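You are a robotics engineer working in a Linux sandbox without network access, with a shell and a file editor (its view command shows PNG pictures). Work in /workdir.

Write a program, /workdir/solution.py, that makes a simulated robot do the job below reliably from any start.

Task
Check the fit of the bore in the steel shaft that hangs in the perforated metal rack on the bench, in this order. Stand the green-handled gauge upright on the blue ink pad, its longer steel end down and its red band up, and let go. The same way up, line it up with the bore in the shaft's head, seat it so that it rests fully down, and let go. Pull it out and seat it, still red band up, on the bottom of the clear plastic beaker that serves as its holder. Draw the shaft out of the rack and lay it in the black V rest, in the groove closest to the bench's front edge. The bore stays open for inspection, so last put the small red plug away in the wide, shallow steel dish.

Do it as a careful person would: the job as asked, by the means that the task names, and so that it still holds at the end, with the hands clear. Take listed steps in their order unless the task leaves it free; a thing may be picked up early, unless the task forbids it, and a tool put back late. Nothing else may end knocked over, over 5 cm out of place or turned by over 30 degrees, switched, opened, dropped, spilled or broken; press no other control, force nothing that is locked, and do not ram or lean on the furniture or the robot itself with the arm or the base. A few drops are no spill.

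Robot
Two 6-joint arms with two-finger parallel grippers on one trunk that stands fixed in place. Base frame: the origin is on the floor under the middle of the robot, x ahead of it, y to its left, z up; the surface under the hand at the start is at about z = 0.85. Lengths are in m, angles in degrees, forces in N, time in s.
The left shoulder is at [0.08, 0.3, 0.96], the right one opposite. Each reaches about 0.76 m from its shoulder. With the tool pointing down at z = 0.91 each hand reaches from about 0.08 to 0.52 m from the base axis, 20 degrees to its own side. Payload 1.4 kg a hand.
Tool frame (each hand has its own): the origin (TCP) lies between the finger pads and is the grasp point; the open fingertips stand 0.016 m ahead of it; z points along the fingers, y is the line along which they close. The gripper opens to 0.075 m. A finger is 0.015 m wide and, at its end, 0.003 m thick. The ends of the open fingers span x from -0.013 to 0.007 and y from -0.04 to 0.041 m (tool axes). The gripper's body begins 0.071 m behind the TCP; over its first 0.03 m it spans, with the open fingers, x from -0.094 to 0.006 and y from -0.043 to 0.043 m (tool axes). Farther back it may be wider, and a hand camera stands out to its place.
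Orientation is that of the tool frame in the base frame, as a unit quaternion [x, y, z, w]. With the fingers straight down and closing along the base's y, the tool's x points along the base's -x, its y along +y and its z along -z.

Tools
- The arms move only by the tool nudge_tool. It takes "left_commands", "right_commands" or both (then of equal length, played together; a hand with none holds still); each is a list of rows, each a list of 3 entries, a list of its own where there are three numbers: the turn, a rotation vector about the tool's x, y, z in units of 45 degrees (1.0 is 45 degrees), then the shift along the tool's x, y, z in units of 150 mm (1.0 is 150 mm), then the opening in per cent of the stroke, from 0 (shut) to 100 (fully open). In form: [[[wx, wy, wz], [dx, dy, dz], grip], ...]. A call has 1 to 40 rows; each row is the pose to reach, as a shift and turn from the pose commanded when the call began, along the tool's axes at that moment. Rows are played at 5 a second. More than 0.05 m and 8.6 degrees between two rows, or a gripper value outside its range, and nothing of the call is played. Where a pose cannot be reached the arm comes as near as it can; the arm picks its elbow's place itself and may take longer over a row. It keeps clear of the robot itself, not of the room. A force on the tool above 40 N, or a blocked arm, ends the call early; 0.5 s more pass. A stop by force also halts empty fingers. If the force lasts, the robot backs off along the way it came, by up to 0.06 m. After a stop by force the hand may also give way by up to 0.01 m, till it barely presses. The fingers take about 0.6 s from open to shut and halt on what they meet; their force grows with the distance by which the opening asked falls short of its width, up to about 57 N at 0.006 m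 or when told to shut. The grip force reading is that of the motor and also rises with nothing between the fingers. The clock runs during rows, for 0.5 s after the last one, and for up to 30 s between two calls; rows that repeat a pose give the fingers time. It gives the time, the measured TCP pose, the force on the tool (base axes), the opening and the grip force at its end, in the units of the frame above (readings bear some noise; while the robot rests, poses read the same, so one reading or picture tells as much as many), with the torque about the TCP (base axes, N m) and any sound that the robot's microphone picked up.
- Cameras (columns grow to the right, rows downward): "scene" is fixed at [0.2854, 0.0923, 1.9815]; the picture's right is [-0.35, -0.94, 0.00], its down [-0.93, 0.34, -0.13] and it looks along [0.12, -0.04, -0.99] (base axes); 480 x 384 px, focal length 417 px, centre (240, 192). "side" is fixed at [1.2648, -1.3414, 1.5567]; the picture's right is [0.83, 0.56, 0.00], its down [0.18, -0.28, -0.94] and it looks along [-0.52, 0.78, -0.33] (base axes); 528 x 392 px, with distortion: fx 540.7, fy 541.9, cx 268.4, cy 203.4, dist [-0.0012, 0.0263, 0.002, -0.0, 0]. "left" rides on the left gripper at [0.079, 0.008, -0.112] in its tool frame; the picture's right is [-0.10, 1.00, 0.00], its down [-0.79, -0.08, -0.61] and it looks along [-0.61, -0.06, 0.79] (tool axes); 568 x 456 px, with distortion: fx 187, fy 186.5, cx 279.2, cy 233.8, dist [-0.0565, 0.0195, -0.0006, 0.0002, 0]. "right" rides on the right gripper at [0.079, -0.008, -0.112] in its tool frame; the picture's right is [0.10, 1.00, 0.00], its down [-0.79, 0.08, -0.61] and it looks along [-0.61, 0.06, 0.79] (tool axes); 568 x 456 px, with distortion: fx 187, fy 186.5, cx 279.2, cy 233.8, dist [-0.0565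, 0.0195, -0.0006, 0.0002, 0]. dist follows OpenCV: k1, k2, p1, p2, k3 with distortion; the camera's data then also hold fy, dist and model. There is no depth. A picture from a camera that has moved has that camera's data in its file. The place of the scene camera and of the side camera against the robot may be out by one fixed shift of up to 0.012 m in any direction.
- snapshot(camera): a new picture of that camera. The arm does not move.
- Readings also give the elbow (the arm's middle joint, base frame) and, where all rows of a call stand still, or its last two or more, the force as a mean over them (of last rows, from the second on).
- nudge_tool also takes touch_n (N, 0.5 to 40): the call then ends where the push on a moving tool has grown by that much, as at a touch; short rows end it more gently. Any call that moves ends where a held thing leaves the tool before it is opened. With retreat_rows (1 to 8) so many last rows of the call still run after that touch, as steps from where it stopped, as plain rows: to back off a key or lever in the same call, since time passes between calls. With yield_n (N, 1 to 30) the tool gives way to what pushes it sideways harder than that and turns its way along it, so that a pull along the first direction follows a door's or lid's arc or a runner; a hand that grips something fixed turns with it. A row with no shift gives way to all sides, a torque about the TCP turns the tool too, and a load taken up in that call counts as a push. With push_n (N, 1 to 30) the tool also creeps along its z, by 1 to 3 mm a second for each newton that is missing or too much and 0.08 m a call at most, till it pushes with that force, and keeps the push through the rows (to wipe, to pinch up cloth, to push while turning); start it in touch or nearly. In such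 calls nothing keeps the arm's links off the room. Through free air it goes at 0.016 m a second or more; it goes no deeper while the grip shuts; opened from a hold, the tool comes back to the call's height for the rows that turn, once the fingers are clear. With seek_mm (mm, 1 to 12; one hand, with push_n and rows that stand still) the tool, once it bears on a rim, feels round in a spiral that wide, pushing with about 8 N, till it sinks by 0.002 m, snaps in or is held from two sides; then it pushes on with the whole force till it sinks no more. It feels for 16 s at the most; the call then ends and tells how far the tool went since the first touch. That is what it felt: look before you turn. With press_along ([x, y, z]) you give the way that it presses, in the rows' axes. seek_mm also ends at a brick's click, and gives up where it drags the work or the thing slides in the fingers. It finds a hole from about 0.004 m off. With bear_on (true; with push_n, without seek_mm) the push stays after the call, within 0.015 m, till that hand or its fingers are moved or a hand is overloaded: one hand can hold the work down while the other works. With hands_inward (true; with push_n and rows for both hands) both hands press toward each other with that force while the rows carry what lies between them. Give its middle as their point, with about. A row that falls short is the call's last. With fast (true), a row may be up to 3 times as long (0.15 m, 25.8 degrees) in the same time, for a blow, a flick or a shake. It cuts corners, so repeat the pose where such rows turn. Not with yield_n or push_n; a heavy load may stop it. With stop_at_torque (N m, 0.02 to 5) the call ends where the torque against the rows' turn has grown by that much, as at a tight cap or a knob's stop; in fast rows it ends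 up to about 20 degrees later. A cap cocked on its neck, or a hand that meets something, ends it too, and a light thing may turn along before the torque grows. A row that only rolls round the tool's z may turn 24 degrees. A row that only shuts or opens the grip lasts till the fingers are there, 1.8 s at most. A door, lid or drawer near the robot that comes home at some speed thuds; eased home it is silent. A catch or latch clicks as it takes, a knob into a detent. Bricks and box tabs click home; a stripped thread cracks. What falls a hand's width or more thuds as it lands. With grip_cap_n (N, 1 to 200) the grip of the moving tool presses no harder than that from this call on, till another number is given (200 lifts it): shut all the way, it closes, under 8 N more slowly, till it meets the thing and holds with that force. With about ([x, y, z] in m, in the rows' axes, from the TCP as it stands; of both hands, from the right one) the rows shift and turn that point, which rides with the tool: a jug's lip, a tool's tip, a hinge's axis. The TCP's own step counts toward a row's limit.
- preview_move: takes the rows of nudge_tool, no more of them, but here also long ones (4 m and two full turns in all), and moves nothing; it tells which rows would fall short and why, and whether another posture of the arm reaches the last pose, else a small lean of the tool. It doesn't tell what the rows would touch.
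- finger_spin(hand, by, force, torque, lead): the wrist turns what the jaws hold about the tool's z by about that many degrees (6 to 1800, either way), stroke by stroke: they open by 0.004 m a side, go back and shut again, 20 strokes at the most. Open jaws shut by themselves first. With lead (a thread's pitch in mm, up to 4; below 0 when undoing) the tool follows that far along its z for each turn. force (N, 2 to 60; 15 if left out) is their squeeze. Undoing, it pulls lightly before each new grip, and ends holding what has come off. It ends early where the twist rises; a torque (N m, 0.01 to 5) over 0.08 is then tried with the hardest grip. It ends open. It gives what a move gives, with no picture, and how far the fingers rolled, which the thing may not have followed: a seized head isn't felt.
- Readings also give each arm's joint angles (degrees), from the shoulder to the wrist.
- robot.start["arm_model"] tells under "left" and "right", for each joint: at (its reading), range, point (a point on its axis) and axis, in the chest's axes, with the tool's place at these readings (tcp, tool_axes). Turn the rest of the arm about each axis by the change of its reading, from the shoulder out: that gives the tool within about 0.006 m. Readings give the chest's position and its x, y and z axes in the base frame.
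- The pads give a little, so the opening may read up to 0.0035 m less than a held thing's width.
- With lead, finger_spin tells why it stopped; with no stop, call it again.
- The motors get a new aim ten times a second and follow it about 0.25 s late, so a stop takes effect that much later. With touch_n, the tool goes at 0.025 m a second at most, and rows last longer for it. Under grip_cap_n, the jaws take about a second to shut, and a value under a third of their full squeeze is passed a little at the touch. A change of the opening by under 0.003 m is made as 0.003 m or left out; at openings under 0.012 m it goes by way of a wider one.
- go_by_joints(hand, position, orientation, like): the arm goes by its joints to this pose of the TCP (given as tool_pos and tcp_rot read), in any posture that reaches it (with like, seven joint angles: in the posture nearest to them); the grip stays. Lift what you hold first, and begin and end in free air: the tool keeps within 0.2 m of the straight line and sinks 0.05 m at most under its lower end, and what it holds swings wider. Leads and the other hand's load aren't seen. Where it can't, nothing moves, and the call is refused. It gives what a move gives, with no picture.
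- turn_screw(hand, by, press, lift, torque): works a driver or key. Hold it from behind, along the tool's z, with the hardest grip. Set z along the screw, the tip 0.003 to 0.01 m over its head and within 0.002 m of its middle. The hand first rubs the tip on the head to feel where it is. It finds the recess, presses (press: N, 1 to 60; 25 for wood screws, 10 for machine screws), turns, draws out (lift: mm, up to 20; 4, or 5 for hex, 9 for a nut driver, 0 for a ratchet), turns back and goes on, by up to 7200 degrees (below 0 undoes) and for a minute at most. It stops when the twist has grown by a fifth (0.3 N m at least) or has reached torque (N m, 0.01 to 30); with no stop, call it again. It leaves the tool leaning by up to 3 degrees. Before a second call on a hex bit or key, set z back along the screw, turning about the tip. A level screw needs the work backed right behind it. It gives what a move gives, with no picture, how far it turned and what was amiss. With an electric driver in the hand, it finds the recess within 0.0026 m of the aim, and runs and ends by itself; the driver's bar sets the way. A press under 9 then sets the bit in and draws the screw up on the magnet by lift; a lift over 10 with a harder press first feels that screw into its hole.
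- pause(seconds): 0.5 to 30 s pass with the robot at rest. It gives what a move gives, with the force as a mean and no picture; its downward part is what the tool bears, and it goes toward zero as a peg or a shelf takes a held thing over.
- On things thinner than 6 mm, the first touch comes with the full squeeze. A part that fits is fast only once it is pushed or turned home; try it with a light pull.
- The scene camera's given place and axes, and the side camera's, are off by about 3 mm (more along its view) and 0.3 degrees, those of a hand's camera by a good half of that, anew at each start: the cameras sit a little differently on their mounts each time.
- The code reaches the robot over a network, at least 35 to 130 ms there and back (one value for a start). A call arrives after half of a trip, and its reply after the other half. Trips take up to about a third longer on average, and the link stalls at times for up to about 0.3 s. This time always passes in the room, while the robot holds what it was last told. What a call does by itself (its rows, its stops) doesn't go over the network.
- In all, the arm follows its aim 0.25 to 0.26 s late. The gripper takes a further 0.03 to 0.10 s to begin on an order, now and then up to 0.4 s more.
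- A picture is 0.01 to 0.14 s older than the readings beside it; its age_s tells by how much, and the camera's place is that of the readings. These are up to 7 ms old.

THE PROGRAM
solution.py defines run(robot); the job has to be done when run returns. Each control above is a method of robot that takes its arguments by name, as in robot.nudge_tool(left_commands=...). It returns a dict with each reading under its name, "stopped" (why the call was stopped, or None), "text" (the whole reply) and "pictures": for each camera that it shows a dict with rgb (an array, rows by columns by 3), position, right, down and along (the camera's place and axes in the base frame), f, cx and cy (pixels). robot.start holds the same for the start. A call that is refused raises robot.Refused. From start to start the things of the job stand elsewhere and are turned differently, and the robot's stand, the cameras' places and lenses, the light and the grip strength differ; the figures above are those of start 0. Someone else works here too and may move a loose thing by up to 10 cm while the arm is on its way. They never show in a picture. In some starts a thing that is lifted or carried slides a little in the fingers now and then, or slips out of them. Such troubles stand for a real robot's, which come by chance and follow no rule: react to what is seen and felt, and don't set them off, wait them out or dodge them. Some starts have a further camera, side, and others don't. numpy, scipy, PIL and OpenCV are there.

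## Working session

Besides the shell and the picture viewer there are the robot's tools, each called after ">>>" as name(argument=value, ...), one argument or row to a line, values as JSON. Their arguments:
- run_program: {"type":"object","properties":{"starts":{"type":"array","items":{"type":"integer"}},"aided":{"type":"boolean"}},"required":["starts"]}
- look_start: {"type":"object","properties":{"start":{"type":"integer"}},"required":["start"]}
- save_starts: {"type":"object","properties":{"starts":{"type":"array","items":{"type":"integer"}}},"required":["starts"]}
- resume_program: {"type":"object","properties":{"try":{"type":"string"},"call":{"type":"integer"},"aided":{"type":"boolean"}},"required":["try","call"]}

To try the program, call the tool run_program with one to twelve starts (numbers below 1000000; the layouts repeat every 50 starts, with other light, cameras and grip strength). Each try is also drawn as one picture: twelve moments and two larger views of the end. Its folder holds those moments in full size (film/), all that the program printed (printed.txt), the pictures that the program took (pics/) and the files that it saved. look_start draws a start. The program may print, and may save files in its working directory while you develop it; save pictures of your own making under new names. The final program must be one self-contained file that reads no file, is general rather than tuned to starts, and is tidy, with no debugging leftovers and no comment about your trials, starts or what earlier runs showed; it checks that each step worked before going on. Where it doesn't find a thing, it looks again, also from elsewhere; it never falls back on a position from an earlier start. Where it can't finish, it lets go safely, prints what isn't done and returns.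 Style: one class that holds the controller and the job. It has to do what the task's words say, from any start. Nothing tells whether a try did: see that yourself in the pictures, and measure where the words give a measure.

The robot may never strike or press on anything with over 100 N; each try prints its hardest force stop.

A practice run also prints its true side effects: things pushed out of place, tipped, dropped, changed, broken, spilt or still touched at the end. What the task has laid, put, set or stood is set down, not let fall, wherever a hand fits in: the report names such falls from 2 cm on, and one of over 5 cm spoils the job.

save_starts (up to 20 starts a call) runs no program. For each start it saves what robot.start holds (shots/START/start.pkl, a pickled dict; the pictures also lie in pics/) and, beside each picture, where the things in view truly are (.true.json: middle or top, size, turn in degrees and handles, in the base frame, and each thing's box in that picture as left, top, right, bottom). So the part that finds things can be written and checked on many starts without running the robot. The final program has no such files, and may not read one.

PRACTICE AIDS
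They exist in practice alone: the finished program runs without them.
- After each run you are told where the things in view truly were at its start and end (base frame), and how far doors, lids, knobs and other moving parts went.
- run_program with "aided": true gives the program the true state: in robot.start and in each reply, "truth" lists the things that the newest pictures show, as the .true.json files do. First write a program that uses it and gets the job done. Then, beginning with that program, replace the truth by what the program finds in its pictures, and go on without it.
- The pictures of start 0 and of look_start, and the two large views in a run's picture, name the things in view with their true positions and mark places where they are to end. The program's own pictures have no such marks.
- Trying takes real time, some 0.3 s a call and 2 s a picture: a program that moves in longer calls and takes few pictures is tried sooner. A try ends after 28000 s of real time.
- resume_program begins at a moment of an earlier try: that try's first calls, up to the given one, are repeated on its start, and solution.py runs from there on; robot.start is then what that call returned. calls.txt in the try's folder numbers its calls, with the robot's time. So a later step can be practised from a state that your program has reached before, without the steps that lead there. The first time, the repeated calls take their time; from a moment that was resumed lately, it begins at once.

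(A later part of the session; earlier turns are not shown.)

>>> resume_program(
  try="014_start21",
  call=116,
)

```text
start 21: the program ran to its end; ended at 324 s after 58 calls; force stops 0; side effects: bench shaft is still touched; picture: runs/019_start21/film.png
truly, at the start (base frame, m): green plug gauge middle [0.397, -0.02, 0.863], turned -90.0 degrees; ink pad top [0.396, -0.201, 0.864], turned 94.0 degrees; shaft bore at A4 top [0.6, 0.032, 0.999], turned -90.0 degrees; beaker top [0.511, -0.166, 0.854], turned -31.0 degrees; steel shaft middle [0.6, 0.032, 0.948], turned -16.0 degrees; black V rest front groove top [0.56, -0.3, 0.868], turned -90.0 degrees; red bore plug middle [0.412, 0.03, 0.867], turned -166.0 degrees; steel parts dish middle [0.439, 0.178, 0.871], turned 177.0 degrees; ink pad middle [0.36, -0.203, 0.858], turned 94.0 degrees; plastic beaker middle [0.511, -0.166, 0.893], turned -31.0 degrees; right bench drawer middle [0.433, -0.429, 0.74], slid to 0.0 (shut 0.0, open 0.34); leak tester start button middle [0.56, 0.528, 0.886], slid to -0.0 (shut 0.0, open 0.004); leak tester power switch middle [0.557, 0.577, 0.879], turned to 0.0 degrees (shut 0.0, open 90.0); route card middle [0.61, -0.65, 0.85], turned -86.0 degrees
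truly, at the end (base frame, m): green plug gauge middle [0.518, -0.163, 0.922], turned -179.0 degrees; ink pad top [0.396, -0.201, 0.864], turned 94.0 degrees; shaft bore at A4 top [0.601, 0.032, 0.999], turned -91.0 degrees; beaker top [0.511, -0.166, 0.854], turned -31.0 degrees; steel shaft middle [0.6, 0.032, 0.948], turned -17.0 degrees; black V rest front groove top [0.56, -0.3, 0.868], turned -90.0 degrees; red bore plug middle [0.412, 0.03, 0.867], turned -166.0 degrees; steel parts dish middle [0.439, 0.178, 0.871], turned 177.0 degrees; plastic beaker middle [0.511, -0.166, 0.892], turned -31.0 degrees; ink pad middle [0.36, -0.203, 0.858], turned 94.0 degrees; wire brush middle [0.96, 0.1, 0.87], turned -87.0 degrees; clamp wedge bolt middle [0.77, 0.39, 1.138], slid to 0.0 (shut 0.0, open 0.072); inspection stamp middle [0.855, -0.255, 0.887], turned -90.0 degrees
truly, parts that move: right bench drawer slides from 0 (shut) to 340 (open) mm: 0 at the start, 0 to 0 on the way, 0 at the end; leak tester start button slides from 0 (shut) to 4 (open) mm: -0 at the start, -0 to -0 on the way, -0 at the end; leak tester power switch turns from 0 (shut) to 90 (open) degrees: 0 at the start, 0 to 0 on the way, 0 at the end; laser marker door turns from 0 (shut) to 115 (open) degrees: 0 at the start, 0 to 0 on the way, 0 at the end; clamp wedge bolt slides from 0 (shut) to 72 (open) mm: 0 at the start, 0 to 0 on the way, 0 at the end
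```

```bash
cd /workdir; grep "==\|Err" runs/019_start21/log.txt
```

```text
== pre L -84 rows 1 2 cmd 14 lag 84 mm 14.1 deg moved 2.3 0.4 stopped in row 3 (
== T1 False
== T7 L 60 rows 3 1 cmd 25 lag 60 mm 9.8 deg moved 0.9 0.2 
== T8 L 60 rows 3 6 cmd 25 lag 60 mm 9.8 deg moved 1.0 0.2 
== T9 L 66 rows 15 3 cmd 31 lag 66 mm 10.8 deg moved 1.0 0.2 
== T2 L -66 rows 3 6 cmd 26 lag 65 mm 10.7 deg moved 1.1 0.2 
== T3 L -70 rows 2 6 cmd 14 lag 68 mm 11.4 deg moved 0.7 0.2 
== T4 L -45 rows 3 6 cmd 25 lag 44 mm 7.3 deg moved 1.2 0.1 
== T4b L -54 rows 2 4 cmd 12 lag 53 mm 8.7 deg moved 1.3 0.1 
== T5 L 70 rows 2 6 cmd 15 lag 70 mm 11.5 deg moved 0.7 0.1 
== T5b L 80 rows 1 6 cmd 10 lag 80 mm 13.0 deg moved 0.9 0.2 
== T5c L 55 rows 3 6 cmd 26 lag 55 mm 9.0 deg moved 0.8 0.2 
== T10 L 70 rows 2 10 cmd 72 lag 70 mm 11.4 deg moved 2.6 0.4 
== T11 L 70 rows 15 3 cmd 72 lag 70 mm 11.5 deg moved 2.3 0.3 
```

```bash
cd /workdir && ls && wc -l src/*.py && cat src/a_geometry.py src/b_things.py
```

```text
dev
pics
runs
shots
solution.py
src
src_old
start0
v
  215 src/a_geometry.py
  129 src/b_things.py
  355 src/c_vision.py
  307 src/d_motion.py
   99 src/e_survey.py
  116 src/f_plan.py
  167 src/g_job.py
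 1388 total
"""Plug-gauge check of a shaft's bore with a two-armed robot.

The rack's grid of holes serves as the measuring frame: the fixed camera and both arms are
calibrated on it, things are found by fitting their outlines to the pictures, and grips and
paths are chosen by testing reach and clearance.  Poses are 4 x 4 matrices in metres; a
thing's frame has its origin in the middle of its foot and z along its axis.
"""
import heapq
import itertools
from types import SimpleNamespace as Record

import cv2
import numpy as np
from scipy.optimize import least_squares
from scipy.spatial.transform import Rotation

DEG = np.pi / 180
HANDS = {"left": 1, "right": -1}
OTHER = {"left": "right", "right": "left"}

# The arm: link offsets, joint ranges, and how far each joint trails its command.
SHOULDER, UPPER_ARM, FOREARM, WRIST = 0.02, 0.264, (-0.06, 0.0, 0.245), 0.074
TOOL = (0.044, 0.0, 0.1663)
ELBOW_STRAIGHT = np.arctan2(-FOREARM[0], FOREARM[2])
JOINT_LOW = np.array([-110, -70, 22, -88, -88, -118]) * DEG
JOINT_HIGH = np.array([110, 118, 165, 88, 88, 118]) * DEG
JOINT_DRAG = np.array([0.2, 0.55, 0.35, 0.35, 0.2, 0.2]) * DEG
JOINT_STIFFNESS = np.array([80.0, 80.0, 80.0, 10.0, 10.0, 10.0])
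STROKE = 0.075

# An arm's errors: six joint zeros, the shift of its foot, the turn and shift of its camera.
ERROR_MEAN = np.r_[np.array([0, 0.5, 0, 1.5, 0, 0]) * DEG, np.zeros(9)]
ERROR_SPREAD = np.r_[np.array([0.6, 0.6, 0.7, 3, 2.5, 4]) * DEG, 0.012, 0.012, 0.004,
                     [0.15 * DEG] * 3, [0.0015] * 3]
SCENE_SPREAD = np.r_[[0.3 * DEG] * 3, [0.006] * 3]
SIGHTING_SPREAD = np.r_[[0.25 * DEG] * 3, [0.001] * 3]

# Where a hand stops to calibrate: reach, height, then swing, yaw, pitch and roll in degrees.
CALIBRATION_STOPS = [(0.52, 1.14, 12, -35, 30, -60), (0.58, 1.12, 0, 0, 20, 0),
                     (0.47, 1.13, -12, 25, 42, 60), (0.32, 1.08, 20, -45, 52, 0)]

# Where a thing may change hands, and what that costs against an awkward grip.
HANDOVER_POINTS = [(0.44, 0.0, 1.1), (0.42, 0.1, 1.08), (0.42, -0.1, 1.08), (0.38, 0.0, 1.04)]
HANDOVER_COST = 2.5

# What the gripper hides from its camera: a finger's corners and the edge of the body.
FINGER_HULL = np.array([(0.009, -0.002, 0.018), (0.009, 0.005, 0.018), (-0.012, -0.002, 0.018),
                        (0.009, -0.002, -0.075), (0.009, 0.024, -0.075),
                        (-0.09, -0.002, -0.071), (-0.09, 0.024, -0.071)])
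BODY_EDGE = (0.006, 0.0, -0.064)

# Balls (x, y, z, radius) that cover a finger, from its inner face outward, and the hand.
FINGER_BALLS = np.array(
    [(x, r * 0.7, z, r) for z, r, xs in [(0.0135, 0.0025, (0.004, -0.007)),
                                         (0.000, 0.004, (0.003, -0.011)),
                                         (-0.016, 0.006, (0.001, -0.021)),
                                         (-0.036, 0.009, (-0.002, -0.020, -0.038)),
                                         (-0.062, 0.016, (-0.008, -0.036, -0.064))] for x in xs])
HAND_BALLS = np.array(
    [(x, y, -0.084, 0.018) for x in (-0.012, -0.044, -0.077) for y in (-0.03, 0.03)]
    + [(-0.044, 0, -0.118, 0.036), (-0.044, 0, -0.166, 0.04), (0.086, 0, -0.123, 0.022)]
    + [(x, 0, -0.127, 0.011) for x in (0.01, 0.032, 0.054)])


def shift(offset):
    """Poses that shift by the given vectors."""
    offset = np.asarray(offset, float)
    pose = np.tile(np.eye(4), offset.shape[:-1] + (1, 1))
    pose[..., :3, 3] = offset
    return pose


def turn(axis, angle):
    """Poses that turn about the axis "x", "y" or "z"."""
    angle = np.asarray(angle, float)
    i, j = {"x": (1, 2), "y": (2, 0), "z": (0, 1)}[axis]
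    pose = np.tile(np.eye(4), angle.shape + (1, 1))
    pose[..., i, i] = pose[..., j, j] = np.cos(angle)
    pose[..., j, i] = np.sin(angle)
    pose[..., i, j] = -np.sin(angle)
    return pose


def twist(six):
    """Poses from a rotation vector followed by a shift."""
    six = np.asarray(six, float)
    pose = shift(six[..., 3:])
    turns = Rotation.from_rotvec(six[..., :3].reshape(-1, 3)).as_matrix()
    pose[..., :3, :3] = turns.reshape(six.shape[:-1] + (3, 3))
    return pose


def untwist(pose):
    """The rotation vectors and shifts of poses."""
    turns = Rotation.from_matrix(pose[..., :3, :3].reshape(-1, 3, 3)).as_rotvec()
    return np.concatenate([turns.reshape(pose.shape[:-2] + (3,)), pose[..., :3, 3]], -1)


def inverse(pose):
    return np.linalg.inv(pose)


def place(pose):
    return pose[..., :3, 3]


def axis_of(pose):
    return pose[..., :3, 2]


def carry(pose, points):
    """Points (..., n, 3) given in the frames of poses (..., 4, 4), in the outer frame."""
    return points @ np.swapaxes(pose[..., :3, :3], -1, -2) + pose[..., None, :3, 3]


def length(vector):
    return np.linalg.norm(vector, axis=-1)


def lift(height):
    return shift(np.multiply.outer(height, [0, 0, 1.0]))


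def aim(point, yaw, pitch, roll=0.0):
    """A tool pose: pitch counts downward from level, and at roll 0 the camera hangs below."""
    return shift(point) @ turn("z", yaw) @ turn("y", np.pi / 2 + pitch) @ turn("z", roll)


def between(first, last, count):
    """Poses along the straight way from first to last, without the first."""
    return first @ twist(np.outer(np.arange(1, count + 1) / count, untwist(inverse(first) @ last)))


def combinations(*ranges):
    return [grid.ravel() for grid in np.meshgrid(*ranges, indexing="ij")]


def links(joints):
    """The frames of the six joints and of the tool, from the arm's foot."""
    frames = [turn("z", joints[..., 0])]
    offsets = [(SHOULDER, 0, 0), (0, 0, UPPER_ARM), FOREARM, (0, 0, WRIST), (0, 0, 0)]
    for index, (offset, axis) in enumerate(zip(offsets, "yyyxz"), 1):
        frames.append(frames[-1] @ shift(offset) @ turn(axis, joints[..., index]))
    return frames + [frames[-1] @ shift(TOOL)]


def solve_joints(pose):
    """The joint angles for tool poses from the arm's foot; out of reach, the elbow overextends."""
    wrist = place(pose) - pose[..., :3, :3] @ TOOL
    swing = np.arctan2(wrist[..., 1], wrist[..., 0])
    rest = turn("z", -swing) @ pose
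    dip = np.arctan2(-rest[..., 2, 2], rest[..., 0, 2]) + np.pi / 2
    out = np.hypot(wrist[..., 0], wrist[..., 1]) - SHOULDER - WRIST * np.sin(dip)
    up = wrist[..., 2] - WRIST * np.cos(dip)
    fore = length(FOREARM)
    cosine = (out ** 2 + up ** 2 - UPPER_ARM ** 2 - fore ** 2) / (2 * UPPER_ARM * fore)
    bend = np.arccos(np.clip(cosine, -1, 1))
    lean = np.arctan2(out, up) - np.arctan2(fore * np.sin(bend), UPPER_ARM + fore * np.cos(bend))
    elbow = ELBOW_STRAIGHT + bend - np.sqrt(2 * np.maximum(cosine - 1, 0))
    return np.stack([swing, lean, elbow, dip - lean - elbow,
                     -np.arcsin(np.clip(rest[..., 1, 2], -1, 1)),
                     np.arctan2(rest[..., 1, 0], rest[..., 1, 1])], -1)


def slack(joints):
    """How far joints stay inside their ranges; near full reach, a degree stands for 2 mm."""
    bend, least = joints[..., 2] - ELBOW_STRAIGHT, JOINT_LOW[2] - ELBOW_STRAIGHT
    room = np.minimum(joints - JOINT_LOW, JOINT_HIGH - joints)
    room[..., 2] = np.minimum(0.56 * (bend * np.abs(bend) - least ** 2), JOINT_HIGH[2] - joints[..., 2])
    return room.min(-1)


def arm_balls(joints, gap, load=None):
    """Centres and radii of the balls that cover an arm, and its load if it has one."""
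    frames = links(joints)
    finger = FINGER_BALLS + np.multiply.outer(gap, [[0, 0.5, 0, 0]])
    parts = [(frames[1], [(0, 0, z, 0.045) for z in (0.13, 0.2, UPPER_ARM)]),
             (frames[2], [(FOREARM[0], 0, z, 0.038) for z in (0.05, 0.115, 0.18)]),
             (frames[3], [(0, 0, 0, 0.042), (-0.06, 0, WRIST, 0.04), (-0.05, 0, 0.03, 0.03)]),
             (frames[6], HAND_BALLS)] + ([] if load is None else [(frames[6], load)])
    parts = [(frame, np.asarray(balls)) for frame, balls in parts]
    centres = [carry(frame, balls[..., :3]) for frame, balls
               in parts + [(frames[6], finger), (frames[6], finger * [1, -1, 1, 1])]]
    radii = [balls[:, 3] for _, balls in parts] + 2 * [FINGER_BALLS[:, 3]]
    return np.concatenate(centres, -2), np.concatenate(radii)


def box(low, high):
    """An obstacle: a box square to the base."""
    low, high = np.array(low), np.array(high)
    return Record(inward=shift(-(low + high) / 2), half=(high - low) / 2, ring=None)


def tube(pose, radius, bottom, top, hollow=None):
    """An obstacle: a cylinder about the z of a pose, hollow out to the given radius."""
    ring = 0.0 if hollow is None else (radius + hollow) / 2
    return Record(inward=inverse(pose @ lift((bottom + top) / 2)), ring=ring,
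                  half=np.array([radius - ring, (top - bottom) / 2]))


def distance_to(solid, points):
    """Signed distances of points from an obstacle."""
    local = carry(solid.inward, points.reshape(-1, 3)).T
    if solid.ring is not None:
        local = np.stack([np.hypot(local[0], local[1]) - solid.ring, local[2]])
    beyond = np.abs(local) - solid.half[:, None]
    outside = np.sqrt((np.maximum(beyond, 0) ** 2).sum(0))
    return (outside + np.minimum(beyond.max(0), 0)).reshape(points.shape[:-1])


def apart(points, centres, radii):
    """The distances of points from the nearest of some balls."""
    squares = ((points ** 2).sum(-1)[..., None] + (centres ** 2).sum(-1)[..., None, :]
               - 2 * points @ np.swapaxes(centres, -1, -2))
    return (np.sqrt(np.maximum(squares, 0)) - radii).min(-1)


# The bench and the rack.
BENCH, RACK_SHELF, RACK_TOP = 0.85, 0.8803, 0.990
RACK_GRID, HOLE_PITCH, RACK_MARGIN = (4, 6), (0.084, 0.0794), np.array([0.0557, 0.0596, 0.0])
HOLE_RADIUS, SLOT_HALF = 0.02175, 0.0136

# Round things, section by section: (bottom, top, radius at the bottom, radius at the top).
SHAPES = {
    "gauge": [(0.0, 0.0015, 0.012, 0.0137), (0.0015, 0.029, 0.0137, 0.0137),
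              (0.029, 0.039, 0.0055, 0.0055), (0.039, 0.116, 0.0098, 0.0098),
              (0.116, 0.1235, 0.0065, 0.0065), (0.1235, 0.137, 0.0137, 0.0137)],
    "shaft": [(0.0, 0.027, 0.005, 0.005), (0.027, 0.050, 0.012, 0.012),
              (0.050, 0.082, 0.009, 0.009), (0.082, 0.125, 0.016, 0.016),
              (0.125, 0.132, 0.0195, 0.0195), (0.132, 0.137, 0.0235, 0.0235),
              (0.137, 0.177, 0.0215, 0.0215), (0.177, 0.1795, 0.0215, 0.0195)],
    "plug": [(0.0, 0.017, 0.013, 0.013), (0.017, 0.020, 0.017, 0.017),
             (0.020, 0.034, 0.006, 0.006)],
    "beaker": [(0.001, 0.084, 0.027, 0.032)],
    "dish": [(0.0, 0.040, 0.066, 0.0725)],
}
LYING_GAUGE = lift(0.0137) @ turn("y", -np.pi / 2) @ lift(-0.0685)
BORE_MOUTH = [(0.177, 0.014), (0.1795, 0.016)]
PAD_SIZE, PAD_TOP = (0.106, 0.067), 0.014

# The V rest, from the middle of its front groove: each row's y, and its height over the bench.
REST_ROWS, BLOCK_THICKNESS = ((0.054, 0.043), (-0.063, 0.030)), 0.022
GROOVE_PITCH, GROOVE_DEPTH = 0.06, 0.022

# How things look: which sections have which kind of edges, and spots (x, y, z, weight) that
# have a shade or, with a weight below zero, lack it.
OUTLINES = {"gauge": {"green": [3], "all": [0, 1, 2, 5]}, "shaft": {"all": range(8)},
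            "plug": {"red": range(3)}, "beaker": {"faint": [0]}, "dish": {"all": [0]}}
SPOTS = {
    "gauge": {"green": [(0, 0, z, 2) for z in (0.05, 0.064, 0.078, 0.092, 0.106)],
              "red": [(0, 0, 0.120, 4)]},
    "plug": {"red": [(x, y, 0.016, 2) for x in (-0.007, 0.007) for y in (-0.007, 0.007)]},
    "pad": {"blue": [(x, y, PAD_TOP, 2) for x in (-0.038, 0, 0.038) for y in (-0.02, 0.02)]
            + [(x, y, PAD_TOP, -2) for x, y in ((0.07, 0), (-0.07, 0), (0, 0.05), (0, -0.05))]},
    "rest": {"dark": [(x, y, z, w) for x in np.arange(-0.015, 0.14, 0.03) for y, z, w in
                      [(y, height / 2, 2) for y, height in REST_ROWS] + [(-0.004, 0.004, -1)]]},
}

# Where things may be held: the place along the axis, the width there, and a cost.
HOLDS = {"gauge": [(0.055, 0.018, 0.3), (0.07, 0.018, 0.0), (0.085, 0.018, 0.0),
                   (0.1, 0.018, 0.3), (0.1305, 0.0274, 0.6)],
         "shaft": [(0.096, 0.032, 0.4), (0.103, 0.032, 0.2), (0.11, 0.032, 0.0),
                   (0.157, 0.043, 0.5), (0.164, 0.043, 0.7)],
         "plug": [(0.0185, 0.034, 0.0), (0.029, 0.012, 1.5)]}
BACK_OFF = 0.055

# What things weigh in newtons, and where along their axis.
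WEIGHTS = {"gauge": (2.6, 0.06), "shaft": (7.5, 0.117), "plug": (0.0, 0.015)}

# How well a thing's model has to fit for the thing to count as seen.
CERTAINTY = {"gauge": 0.3, "shaft": 0.24, "plug": 0.4, "pad": 0.35, "beaker": 0.27, "dish": 0.3,
             "rest": 0.3}
WORK_AREA = np.array([(0.3, -0.65), (0.8, 0.55)])

# Where things rest: what bears them, their pose on it, how far they rise to come clear, and
# how much wider than the thing the fingers open there.
SEATS = {"bench": Record(bearer=None, pose=np.eye(4), rise=0.04, spare=0.034),
         "pad": Record(bearer="pad", pose=lift(PAD_TOP), rise=0.03, spare=0.04),
         "bore": Record(bearer="shaft", pose=lift(0.141), rise=0.052, spare=0.04),
         "beaker": Record(bearer="beaker", pose=lift(0.004), rise=0.096, spare=0.04),
         "rest": Record(bearer="rest", rise=0.045, spare=0.016,
                        pose=shift([0, 0.094, 0.0385]) @ turn("x", np.pi / 2)),
         "dish": Record(bearer="dish", pose=lift(0.003), rise=0.055, spare=0.02)}
STEPS = [("gauge", "pad", "stand the gauge on the ink pad"),
         ("gauge", "bore", "seat the gauge in the shaft's bore"),
         ("gauge", "beaker", "seat the gauge in the beaker"),
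         ("shaft", "rest", "lay the shaft in the V rest's front groove"),
         ("plug", "dish", "put the plug in the dish")]


def solids_of(name, pose):
    """The obstacles that stand for a thing."""
    if name == "pad":
        tin = box((-0.056, -0.037, 0), (0.056, 0.037, PAD_TOP + 0.002))
        tin.inward = tin.inward @ inverse(pose)
        return [tin]
    if name == "rest":
        low, high = place(pose) - [0.03, 0.011, 0], place(pose) + [0.15, 0.011, 0]
        return [box(low + [-0.004, -0.09, 0], high + [0, 0.07, 0.004])] + [
            box(low + [0, y, 0], high + [0, y, height]) for y, height in REST_ROWS]
    return [tube(pose, max(radii), bottom, top, min(radii) - 0.003 if len(SHAPES[name]) == 1
                 else None) for bottom, top, *radii in SHAPES[name]]


def balls_of(name, pose):
    """Balls (x, y, z, radius) that cover a thing."""
    balls = np.array([(0, 0, z, radius + 0.002) for bottom, top, radius, _ in SHAPES[name]
                      for z in np.linspace(bottom, top, 3 + int((top - bottom) / 0.02))[1:-1]])
    return np.c_[carry(pose, balls[:, :3]), balls[:, 3]]


def grips_of(name):
    """Tool poses in a thing's frame at which the fingers meet just the section that they hold."""
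    index, lean, short = combinations(range(len(HOLDS[name])), np.arange(-30, 211, 10) * DEG,
                                      (-0.004, 0.0, 0.004, 0.008))
    height, width, cost = np.array(HOLDS[name])[index].T
    poses = (lift(height) @ aim([0, 0, 0], 0, lean) @ shift([0.003, 0, 0]) @ lift(-short))
    good = np.ones(len(poses), bool)
    for bottom, top, radius, _ in SHAPES[name]:
        across, along = combinations(np.linspace(-1, 1, 7), np.linspace(bottom, top, 12))
        chord = np.sqrt(np.maximum(radius ** 2 - width ** 2 / 4, 0))
        points = np.stack(np.broadcast_arrays(np.outer(chord, across), 0, along), -1)
        x, _, z = np.moveaxis(carry(inverse(poses), points), -1, 0)
        on_finger = (z < 0.019) & (x < 0.01) & (x > np.minimum(z, 0) - 0.018)
        good &= ~(on_finger.any(1) & (radius > width / 2 + 0.0015))
    cost = cost + (np.maximum(short, 0) / 0.008) ** 2 + 0.1 * (short >= 0)
    return Record(poses=poses[good], width=width[good], cost=cost[good], height=height[good],
                  lean=lean[good])


def site_at(kind, pose):
    """A place where a thing rests, with the thing's poses on the way out."""
    seat = SEATS[kind]
    return Record(kind=kind, path=lift(np.linspace(0, seat.rise, 3)) @ pose, spare=seat.spare, cost=0)


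def rack_sites(pose, shoulder):
    """Ways to draw the shaft from the rack: up, then leaning more or less toward a shoulder."""
    hole = np.r_[place(pose)[:2], RACK_TOP]
    toward = shift(hole) @ turn("z", np.arctan2(*(shoulder - hole)[1::-1]))
    rises, shares = np.array([0, 0.03, 0.06, 0.09, 0.12, 0.148]), np.array([0, 0, 0.5, 1, 1, 1])
    return [Record(kind="rack", spare=0.04, cost=(lean / 20) ** 2,
                   path=toward @ turn("y", shares * lean * DEG) @ lift(rises) @ inverse(toward)
                   @ pose) for lean in (0, 10, 18, 26)]
```

```bash
cd /workdir && cat src/d_motion.py src/e_survey.py
```

```text
class Setback(Exception):
    """A step went wrong; the job looks at the bench again and takes it up afresh."""


class BoreCheck:
    """The controller of both arms, and the job."""

    def __init__(self, robot):
        self.robot = robot
        self.readings = robot.start
        self.random = np.random.default_rng(0)
        self.holes = None
        self.scene_fix = np.eye(4)
        self.things = {}
        self.seats = {}
        self.arms = {}
        chest = np.array(robot.start["chest position"])
        for hand, side in HANDS.items():
            self.arms[hand] = Record(
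                foot=shift(chest + [0.06, 0.3 * side, 0]), error=ERROR_MEAN.copy(), sightings=[],
                bias=np.zeros(6), drag=np.zeros(6), weight=0.0, centre=np.eye(4), opening=STROKE,
                load=None)
            self.adopt_pose(hand)

    # Where the arms are.

    def read_pose(self, hand):
        """The tool's pose as the motors tell it."""
        pose = shift(self.readings[hand + "_tool_pos"])
        pose[:3, :3] = Rotation.from_quat(self.readings[hand + "_tcp_rot"]).as_matrix()
        return pose

    def read_joints(self, hand):
        return solve_joints(inverse(self.arms[hand].foot) @ self.read_pose(hand))

    def pose_at(self, hand, joints, error=None):
        """The tool's true pose at these joint readings."""
        error = self.arms[hand].error if error is None else error
        return shift(error[6:9]) @ self.arms[hand].foot @ links(joints + error[:6])[-1]

    def tool(self, hand):
        return self.pose_at(hand, self.read_joints(hand))

    def joints_for(self, hand, pose):
        """The joint readings at which the tool truly has this pose."""
        arm = self.arms[hand]
        return solve_joints(inverse(shift(arm.error[6:9]) @ arm.foot) @ pose) - arm.error[:6]

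    def gap(self, hand):
        return self.readings[hand + "_finger_gap"]

    # Moving.

    def command_for(self, hand, joints, lead, weight):
        """The poses to ask for, so that the soft joints come to rest at these angles."""
        frames = links(joints)
        axes = np.stack([frame[..., :3, k] for frame, k in zip(frames, (2, 1, 1, 1, 0, 2))], -2)
        centre = place(frames[-1] @ self.arms[hand].centre)
        levers = np.stack([centre - place(frame) for frame in frames[:6]], -2)
        sag = np.cross(axes, levers)[..., 2] * np.asarray(weight)[..., None] / JOINT_STIFFNESS
        low = JOINT_LOW - 6 * DEG * (np.arange(6) == 2)
        return self.arms[hand].foot @ links(np.clip(joints + lead + sag, low, JOINT_HIGH))[-1]

    def adopt_pose(self, hand):
        """Takes the arm's present pose as its aim."""
        arm = self.arms[hand]
        arm.aim = self.read_joints(hand)
        arm.command = self.command_for(hand, arm.aim, arm.bias + JOINT_DRAG * arm.drag, arm.weight)

    def call(self, control, **arguments):
        reply = getattr(self.robot, control)(**arguments)
        if "left_tool_pos" in reply:
            self.readings = reply
        return reply

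    def play(self, paths, weights=None, **options):
        """Plays rows of joint angles, one list for each hand; False if the robot stopped."""
        count = max(map(len, paths.values()))
        plans = {}
        for hand, path in paths.items():
            arm = self.arms[hand]
            if slack(np.array(path)).min() < -3 * DEG:
                raise Setback(f"the {hand} arm can't reach")
            path = np.clip(path, JOINT_LOW - 6 * DEG * (np.arange(6) == 2), JOINT_HIGH)
            path = np.vstack([path] + [path[-1]] * (count - len(path)))
            leads = []
            for step in np.diff(np.vstack([arm.aim, path]), axis=0):
                arm.drag = np.clip(arm.drag + step / (0.25 * DEG), -1, 1)
                arm.bias = arm.bias * np.exp(-np.abs(step) / (15 * DEG))
                leads.append(arm.bias + JOINT_DRAG * arm.drag)
            weight = (weights or {}).get(hand, arm.weight)
            plans[hand] = self.command_for(hand, path, np.array(leads),
                                           np.linspace(arm.weight, weight, count + 1)[1:])
            arm.aim, arm.weight = path[-1], weight
        for first in range(0, count, 40):
            commands = {}
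            for hand, poses in plans.items():
                arm, poses = self.arms[hand], poses[first:first + 40]
                commands[hand + "_commands"] = [
                    [(row[:3] / (45 * DEG)).tolist(), (row[3:] / 0.15).tolist(),
                     float(100 * arm.opening / STROKE)]
                    for row in untwist(inverse(arm.command) @ poses)]
                arm.command = poses[-1]
            reply = self.call("nudge_tool", **commands, **options)
            if reply["stopped"] or any("out of reach" in key for key in reply):
                for hand in plans:
                    self.adopt_pose(hand)
                return False
        return True

    def pace(self, hand, path, speed):
        """Rows along a way of joint angles, eased at both ends, at a speed in m/s at most."""
        path = np.vstack([self.arms[hand].aim, path])
        marks = np.linspace(0, len(path) - 1, 12 * len(path) - 11)
        path = np.column_stack([np.interp(marks, range(len(path)), column) for column in path.T])
        poses = links(path)[-1]
        steps = untwist(inverse(poses[:-1]) @ poses[1:])
        turning = np.maximum(length(steps[:, :3]), np.abs(np.diff(path, axis=0)).max(1))
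        rows = np.r_[0, np.cumsum(np.maximum(length(steps[:, 3:]) / (speed / 5),
                                             turning / min(5.5 * DEG, speed * 0.9)) + 1e-9)]
        count = int(np.ceil(rows[-1])) + (2 if rows[-1] > 2 else 0)
        ease = np.minimum(1, np.minimum(np.arange(1, count + 1), np.arange(count, 0, -1)) / 3)
        marks = np.cumsum(ease) / ease.sum() * rows[-1]
        return np.column_stack([np.interp(marks, rows, column) for column in path.T])

    def move(self, paths, weights=None):
        if not self.play(paths, weights):
            raise Setback(f"a move ended early: {self.readings['stopped'] or 'out of reach'}")

    def glide(self, hand, poses, speed=0.05):
        """Takes the tool through one or more poses on straight lines."""
        poses = [self.pose_at(hand, self.arms[hand].aim), *np.reshape(poses, (-1, 4, 4))]
        path = self.joints_for(hand, np.vstack([between(first, last, 8)
                                                for first, last in zip(poses, poses[1:])]))
        self.move({hand: self.pace(hand, path, speed)})

    def bear(self, weights):
        """Lets hands take up or give up weight, in newtons, where they are."""
        self.move({hand: [self.arms[hand].aim] * 5 for hand in weights}, weights)

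    def miss(self, hand):
        """How far the tool rests from where it was sent."""
        return place(self.tool(hand)) - place(self.pose_at(hand, self.arms[hand].aim))

    def settle(self, hand, across=0.0015, height=0.004, tries=6):
        """Corrects the command in free air until the tool rests where it was sent."""
        arm = self.arms[hand]
        for _ in range(tries):
            miss, joints = self.miss(hand), self.read_joints(hand)
            if length(miss[:2]) < across and abs(miss[2]) < height:
                return
            goal, arm.aim = arm.aim, joints
            arm.bias = arm.bias + 0.6 * np.clip(goal - joints, -2 * DEG, 2 * DEG)
            self.move({hand: [goal, goal]})

    def open_to(self, hand, opening):
        """Sets the fingers' opening and gives them time."""
        self.arms[hand].opening = opening
        self.play({hand: [self.arms[hand].aim] * 3})

    def reset_command(self, hand):
        """Makes the robot's idea of the commanded pose agree with the program's."""
        command = self.arms[hand].command
        self.call("go_by_joints", hand=hand, position=place(command).tolist(),
                  orientation=Rotation.from_matrix(command[:3, :3]).as_quat().tolist(),
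                  like=list(self.readings[hand + "_joint angles"]))

    # Keeping clear.

    def obstacles(self, ignore=()):
        """The furniture, and the things that no hand holds."""
        solids = [box((-1, -2, 0), (2, 2, BENCH)), box((-1, -0.15, 0), (0.13, 0.15, 3)),
                  box((-1, -0.5, 0), (0.13, 0.5, 0.92))]
        if self.holes is None:
            return solids + [box((0.5, -2, 0), (2, 2, 1.05))]
        (front, right, _), (back, left, _) = self.holes.min(0), self.holes.max(0)
        solids += [box((front - 0.057, right - 0.06, 0), (back + 0.06, left + 0.06, RACK_TOP)),
                   box((front - 0.057, right - 0.085, 0), (back, right, BENCH + 0.012)),
                   box((front - 0.075, left + 0.07, 0), (2, 2, 0.96)),
                   box((front + 0.02, left + 0.09, 0), (2, 2, 1.5)),
                   box((front + 0.18, -2, 0), (2, right, 1.0))]
        held = [arm.load.name for arm in self.arms.values() if arm.load]
        for name, pose in self.things.items():
            if name not in held and name not in ignore:
                solids += solids_of(name, pose)
        return solids

    def balls(self, hand, joints, gap, load=None):
        arm = self.arms[hand]
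        if load:
            load = balls_of(load.name, inverse(load.grip))
        centres, radii = arm_balls(joints + arm.error[:6], gap, load)
        return centres + place(arm.foot) + arm.error[6:9], radii

    def clearance(self, hand, joints, gap, solids, load=None, other=True):
        """The room that an arm has at each set of joint angles; the fingertips need less."""
        centres, radii = self.balls(hand, joints, gap, load)
        room = np.min([distance_to(solid, centres) for solid in solids], 0)
        if other:
            arm = self.arms[OTHER[hand]]
            others, sizes = self.balls(OTHER[hand], self.read_joints(OTHER[hand]),
                                       self.gap(OTHER[hand]), arm.load if other == "laden" else None)
            room = np.minimum(room, apart(centres, others, sizes))
        return ((room - radii) / np.clip(radii / 0.009, 0.3, 1)).min(-1)

    def route(self, hand, goal):
        """Joint angles that lead round all obstacles to the goal."""
        arm, solids = self.arms[hand], self.obstacles()

        def room(joints):
            return self.clearance(hand, joints, self.gap(hand), solids, arm.load, "laden")

        ends = np.array([arm.aim, goal])
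        at_ends = room(ends) - 0.003

        def free(joints):
            allowed = at_ends + 0.06 * np.abs(joints[:, None] - ends).max(-1)
            return room(joints) > np.minimum(allowed.min(1), 0.025)

        for scatter in (0.2, 0.35, 0.5):
            share = np.clip(self.random.uniform(-0.3, 1.3, (120, 1)), 0, 1)
            nodes = ends[0] + share * (ends[1] - ends[0]) + scatter * self.random.random((120, 1)) \
                * (self.random.standard_normal((120, 6)) * 0.7 + [0, -1, -0.7, 0.7, 0, 0])
            nodes = nodes[slack(nodes) > 0]
            nodes = np.vstack([ends, nodes[free(nodes)]])
            spans = length((nodes[:, None] - nodes) * [1, 1, 0.8, 0.5, 0.4, 0.25])
            queue, reached = [(0.0, 0.0, (0,))], set()
            while queue:
                _, cost, path = heapq.heappop(queue)
                if path[-1] in reached:
                    continue
                if len(path) > 1:
                    first, last = nodes[list(path[-2:])]
                    count = 2 + int(np.abs(last - first).max() / (1.5 * DEG))
                    if not free(np.linspace(first, last, count)).all():
                        continue
                if path[-1] == 1:
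                    return nodes[list(path[1:])]
                reached.add(path[-1])
                for node in set(range(len(nodes))) - reached:
                    further = cost + spans[path[-1], node] + 0.05
                    heapq.heappush(queue, (further + spans[node, 1], further, path + (node,)))
        raise Setback(f"the {hand} arm has no free way")

    def travel(self, hand, pose):
        """Takes the tool to a pose by a free way."""
        speed = 0.1 if self.arms[hand].load else 0.16
        self.move({hand: self.pace(hand, self.route(hand, self.joints_for(hand, pose)), speed)})

    def park(self, hand):
        side = HANDS[hand]
        pose = aim([0.28, 0.56 * side, 1.15], 50 * DEG * side, 45 * DEG)
        if length(place(self.tool(hand)) - place(pose)) > 0.04:
            self.travel(hand, pose)

    # Looking.

    def look(self, camera):
        """A new picture, with the camera's true pose as far as it is known."""
        view = new_view(self.call("snapshot", camera=camera)["pictures"][camera])
        view.camera = camera
        if camera in HANDS:
            view.joints = self.read_joints(camera)
            view.mount = inverse(self.arms[camera].foot @ links(view.joints)[-1]) @ view.pose
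            view.pose = self.arms[camera].mount = view.mount
            for side in (1, -1):
                finger = (FINGER_HULL + [0, self.gap(camera) / 2, 0]) * [1, side, 1]
                cv2.fillConvexPoly(view.free, cv2.convexHull(
                    project(view, finger).astype(np.int32)), 0)
            view.free[int(project(view, np.array(BODY_EDGE))[1]):] = 0
            view.pose = self.camera_pose(view, self.arms[camera].error)
        else:
            view.pose = self.scene_fix @ view.pose
        for hand in set(HANDS) - {camera}:
            centres, radii = self.balls(hand, self.read_joints(hand), self.gap(hand))
            depths = np.maximum((centres - place(view.pose)) @ axis_of(view.pose), 0.03)
            for pixel, size in zip(project(view, centres), radii / depths * view.focal[0]):
                cv2.circle(view.free, (int(pixel[0]), int(pixel[1])), int(1.15 * size + 2), 0, -1)
        for hand, arm in self.arms.items():
            if arm.load:
                self.things[arm.load.name] = self.tool(hand) @ inverse(arm.load.grip)
        return view

    def camera_pose(self, view, error):
        return self.pose_at(view.camera, view.joints, error) @ view.mount @ twist(error[9:])

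    def sight(self, view):
        """Fixes a hand's view on the rack's holes and calibrates that arm with it."""
        arm = self.arms[view.camera]
        spread = np.r_[[DEG] * 3, [0.004] * 3] * (3.0, 1.5, 0.7)[min(len(arm.sightings), 2)]
        pivot = place(self.pose_at(view.camera, view.joints))
        pose, quality = sight_rack(view, self.holes, pivot, spread)
        if quality < 0.3:
            return False
        view.pose = pose
        arm.sightings.append(Record(camera=view.camera, joints=view.joints, mount=view.mount,
                                    pose=pose))

        def misses(error):
            return np.concatenate(
                [untwist(inverse(seen.pose) @ self.camera_pose(seen, error)) / SIGHTING_SPREAD
                 for seen in arm.sightings] + [(error - ERROR_MEAN) / ERROR_SPREAD])
        arm.error = least_squares(misses, arm.error, x_scale=ERROR_SPREAD, loss="soft_l1",
                                  f_scale=2).x
        return True

    def wake(self):
        """Raises both hands, finds the rack and calibrates the cameras on it."""
        self.play({hand: self.pace(hand, self.joints_for(
            hand, lift(np.linspace(0.01, 0.08, 8)) @ self.tool(hand)), 0.1) for hand in HANDS})
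        for waypoint in ([0.36, 0.3, 1.1, 0], [0.28, 0.56, 1.15, 50 * DEG]):
            self.play({hand: self.pace(hand, [self.joints_for(hand, aim(
                np.multiply(waypoint[:3], [1, side, 1]), waypoint[3] * side, 45 * DEG))], 0.16)
                for hand, side in HANDS.items()})
        for hand in HANDS:
            self.reset_command(hand)
        view = self.look("scene")
        self.holes, _ = find_rack(view)
        pose, quality = sight_rack(view, self.holes, place(view.pose), SCENE_SPREAD)
        self.scene_fix = pose @ inverse(view.pose)
        view.pose = pose
        views = [view]
        for hand in HANDS:
            views += self.calibrate(hand)
        return views

    def calibrate(self, hand):
        """Shows a hand's camera the rack from several sides."""
        side, foot = HANDS[hand], place(self.arms[hand].foot)
        bearing = np.arctan2(*(self.holes[:6].mean(0) + [0.08, 0, 0] - foot)[1::-1])
        views = []
        for reach, height, swing, yaw, pitch, roll in CALIBRATION_STOPS:
            swing = bearing + side * swing * DEG
            point = [foot[0] + reach * np.cos(swing), foot[1] + reach * np.sin(swing), height]
            self.travel(hand, aim(point, swing + side * yaw * DEG, pitch * DEG, side * roll * DEG))
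            self.play({hand: [self.arms[hand].aim]})
            views.append(self.look(hand))
            self.sight(views[-1])
        self.park(hand)
        return views

    # Finding things.

    def model_of(self, name):
        """A thing's model, without what the rack and the other things hide of it."""
        low, high = self.holes.min(0) - RACK_MARGIN, self.holes.max(0) + RACK_MARGIN
        screens = [box((low[0], low[1], 0), high)]
        for other, pose in self.things.items():
            if other not in (name, "beaker", "pad", "rest"):
                screens += solids_of(other, pose)
        return thing_model(name, screens)

    def track(self, name, views, spread, pivot=None):
        """Corrects a thing's pose within a spread (turns, then shifts); False if it isn't there."""
        pose = self.things[name]
        if pivot is None:
            pivot = shift(place(pose @ lift(SHAPES[name][-1][1] / 2 if name in SHAPES else 0)))
        pose, quality = fit(self.model_of(name), views, pose, pivot,
                            np.multiply(spread, [DEG] * 3 + [0.001] * 3))
        if quality > CERTAINTY[name]:
            self.things[name] = pose
        return quality > CERTAINTY[name]

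    def locate(self, name, views):
        """Searches the pictures for a thing on the bench, or for the shaft in the rack."""
        model = self.model_of(name)
        if name == "shaft":
            guesses = shift(self.holes - [0, 0, SHAPES["shaft"][5][0]])
            merits = [agreement(terms_of(model, views, guess), guess[None], 1.5, 4.0)[0]
                      for guess in guesses]
            guesses, spread = guesses[np.argsort(merits)[-2:]], [0, 0, 0, 0.001, 0.001, 0]
        else:
            guesses = [resting(name, *spot) for spot in scour(name, views, *WORK_AREA)]
            spread = [0, 0, 10 * DEG * (name in ("gauge", "pad")), 0.004, 0.004, 0]
        pose, quality = max((fit(model, views, guess, shift(place(guess)), spread)
                             for guess in guesses), key=lambda found: found[1])
        if quality > CERTAINTY[name]:
            self.things[name], self.seats[name] = pose, "rack" if name == "shaft" else "bench"
        return quality > CERTAINTY[name]

    def anchor(self, view, name):
        """Corrects a view's pose so that it shows a thing just where that is known to be."""
        pose = self.things[name]
        if not self.track(name, [view], (0.1, 0.1, 0, 4, 4, 3)):
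            return False
        view.pose = pose @ inverse(self.things[name]) @ view.pose
        self.things[name] = pose
        return True

    def watch(self, hand, point, dips, along):
        """Takes an empty hand to where its camera looks down on a point, best along a line."""
        yaw, dip, far, roll, aside = combinations(
            np.arange(-150, 151, 10) * DEG, np.multiply(dips, DEG), (0.12, 0.15, 0.19, 0.24),
            np.arange(-180, 1, 30) * DEG, (-32 * DEG, -18 * DEG))
        cameras = aim(point, yaw, dip, roll) @ lift(-far) @ turn("x", aside)
        poses = cameras @ inverse(self.arms[hand].mount)
        joints = self.joints_for(hand, poses)
        merit = np.abs(axis_of(aim(point, yaw, 0)) @ along) / length(along) - 2 * far
        order = np.argsort(-merit)
        order = order[slack(joints[order]) > 4 * DEG]
        room = self.clearance(hand, joints[order], self.gap(hand), self.obstacles(), other="laden")
        if (room > 0.035).any():
            self.travel(hand, poses[order[room > 0.035][0]])
            self.play({hand: [self.arms[hand].aim]})
```

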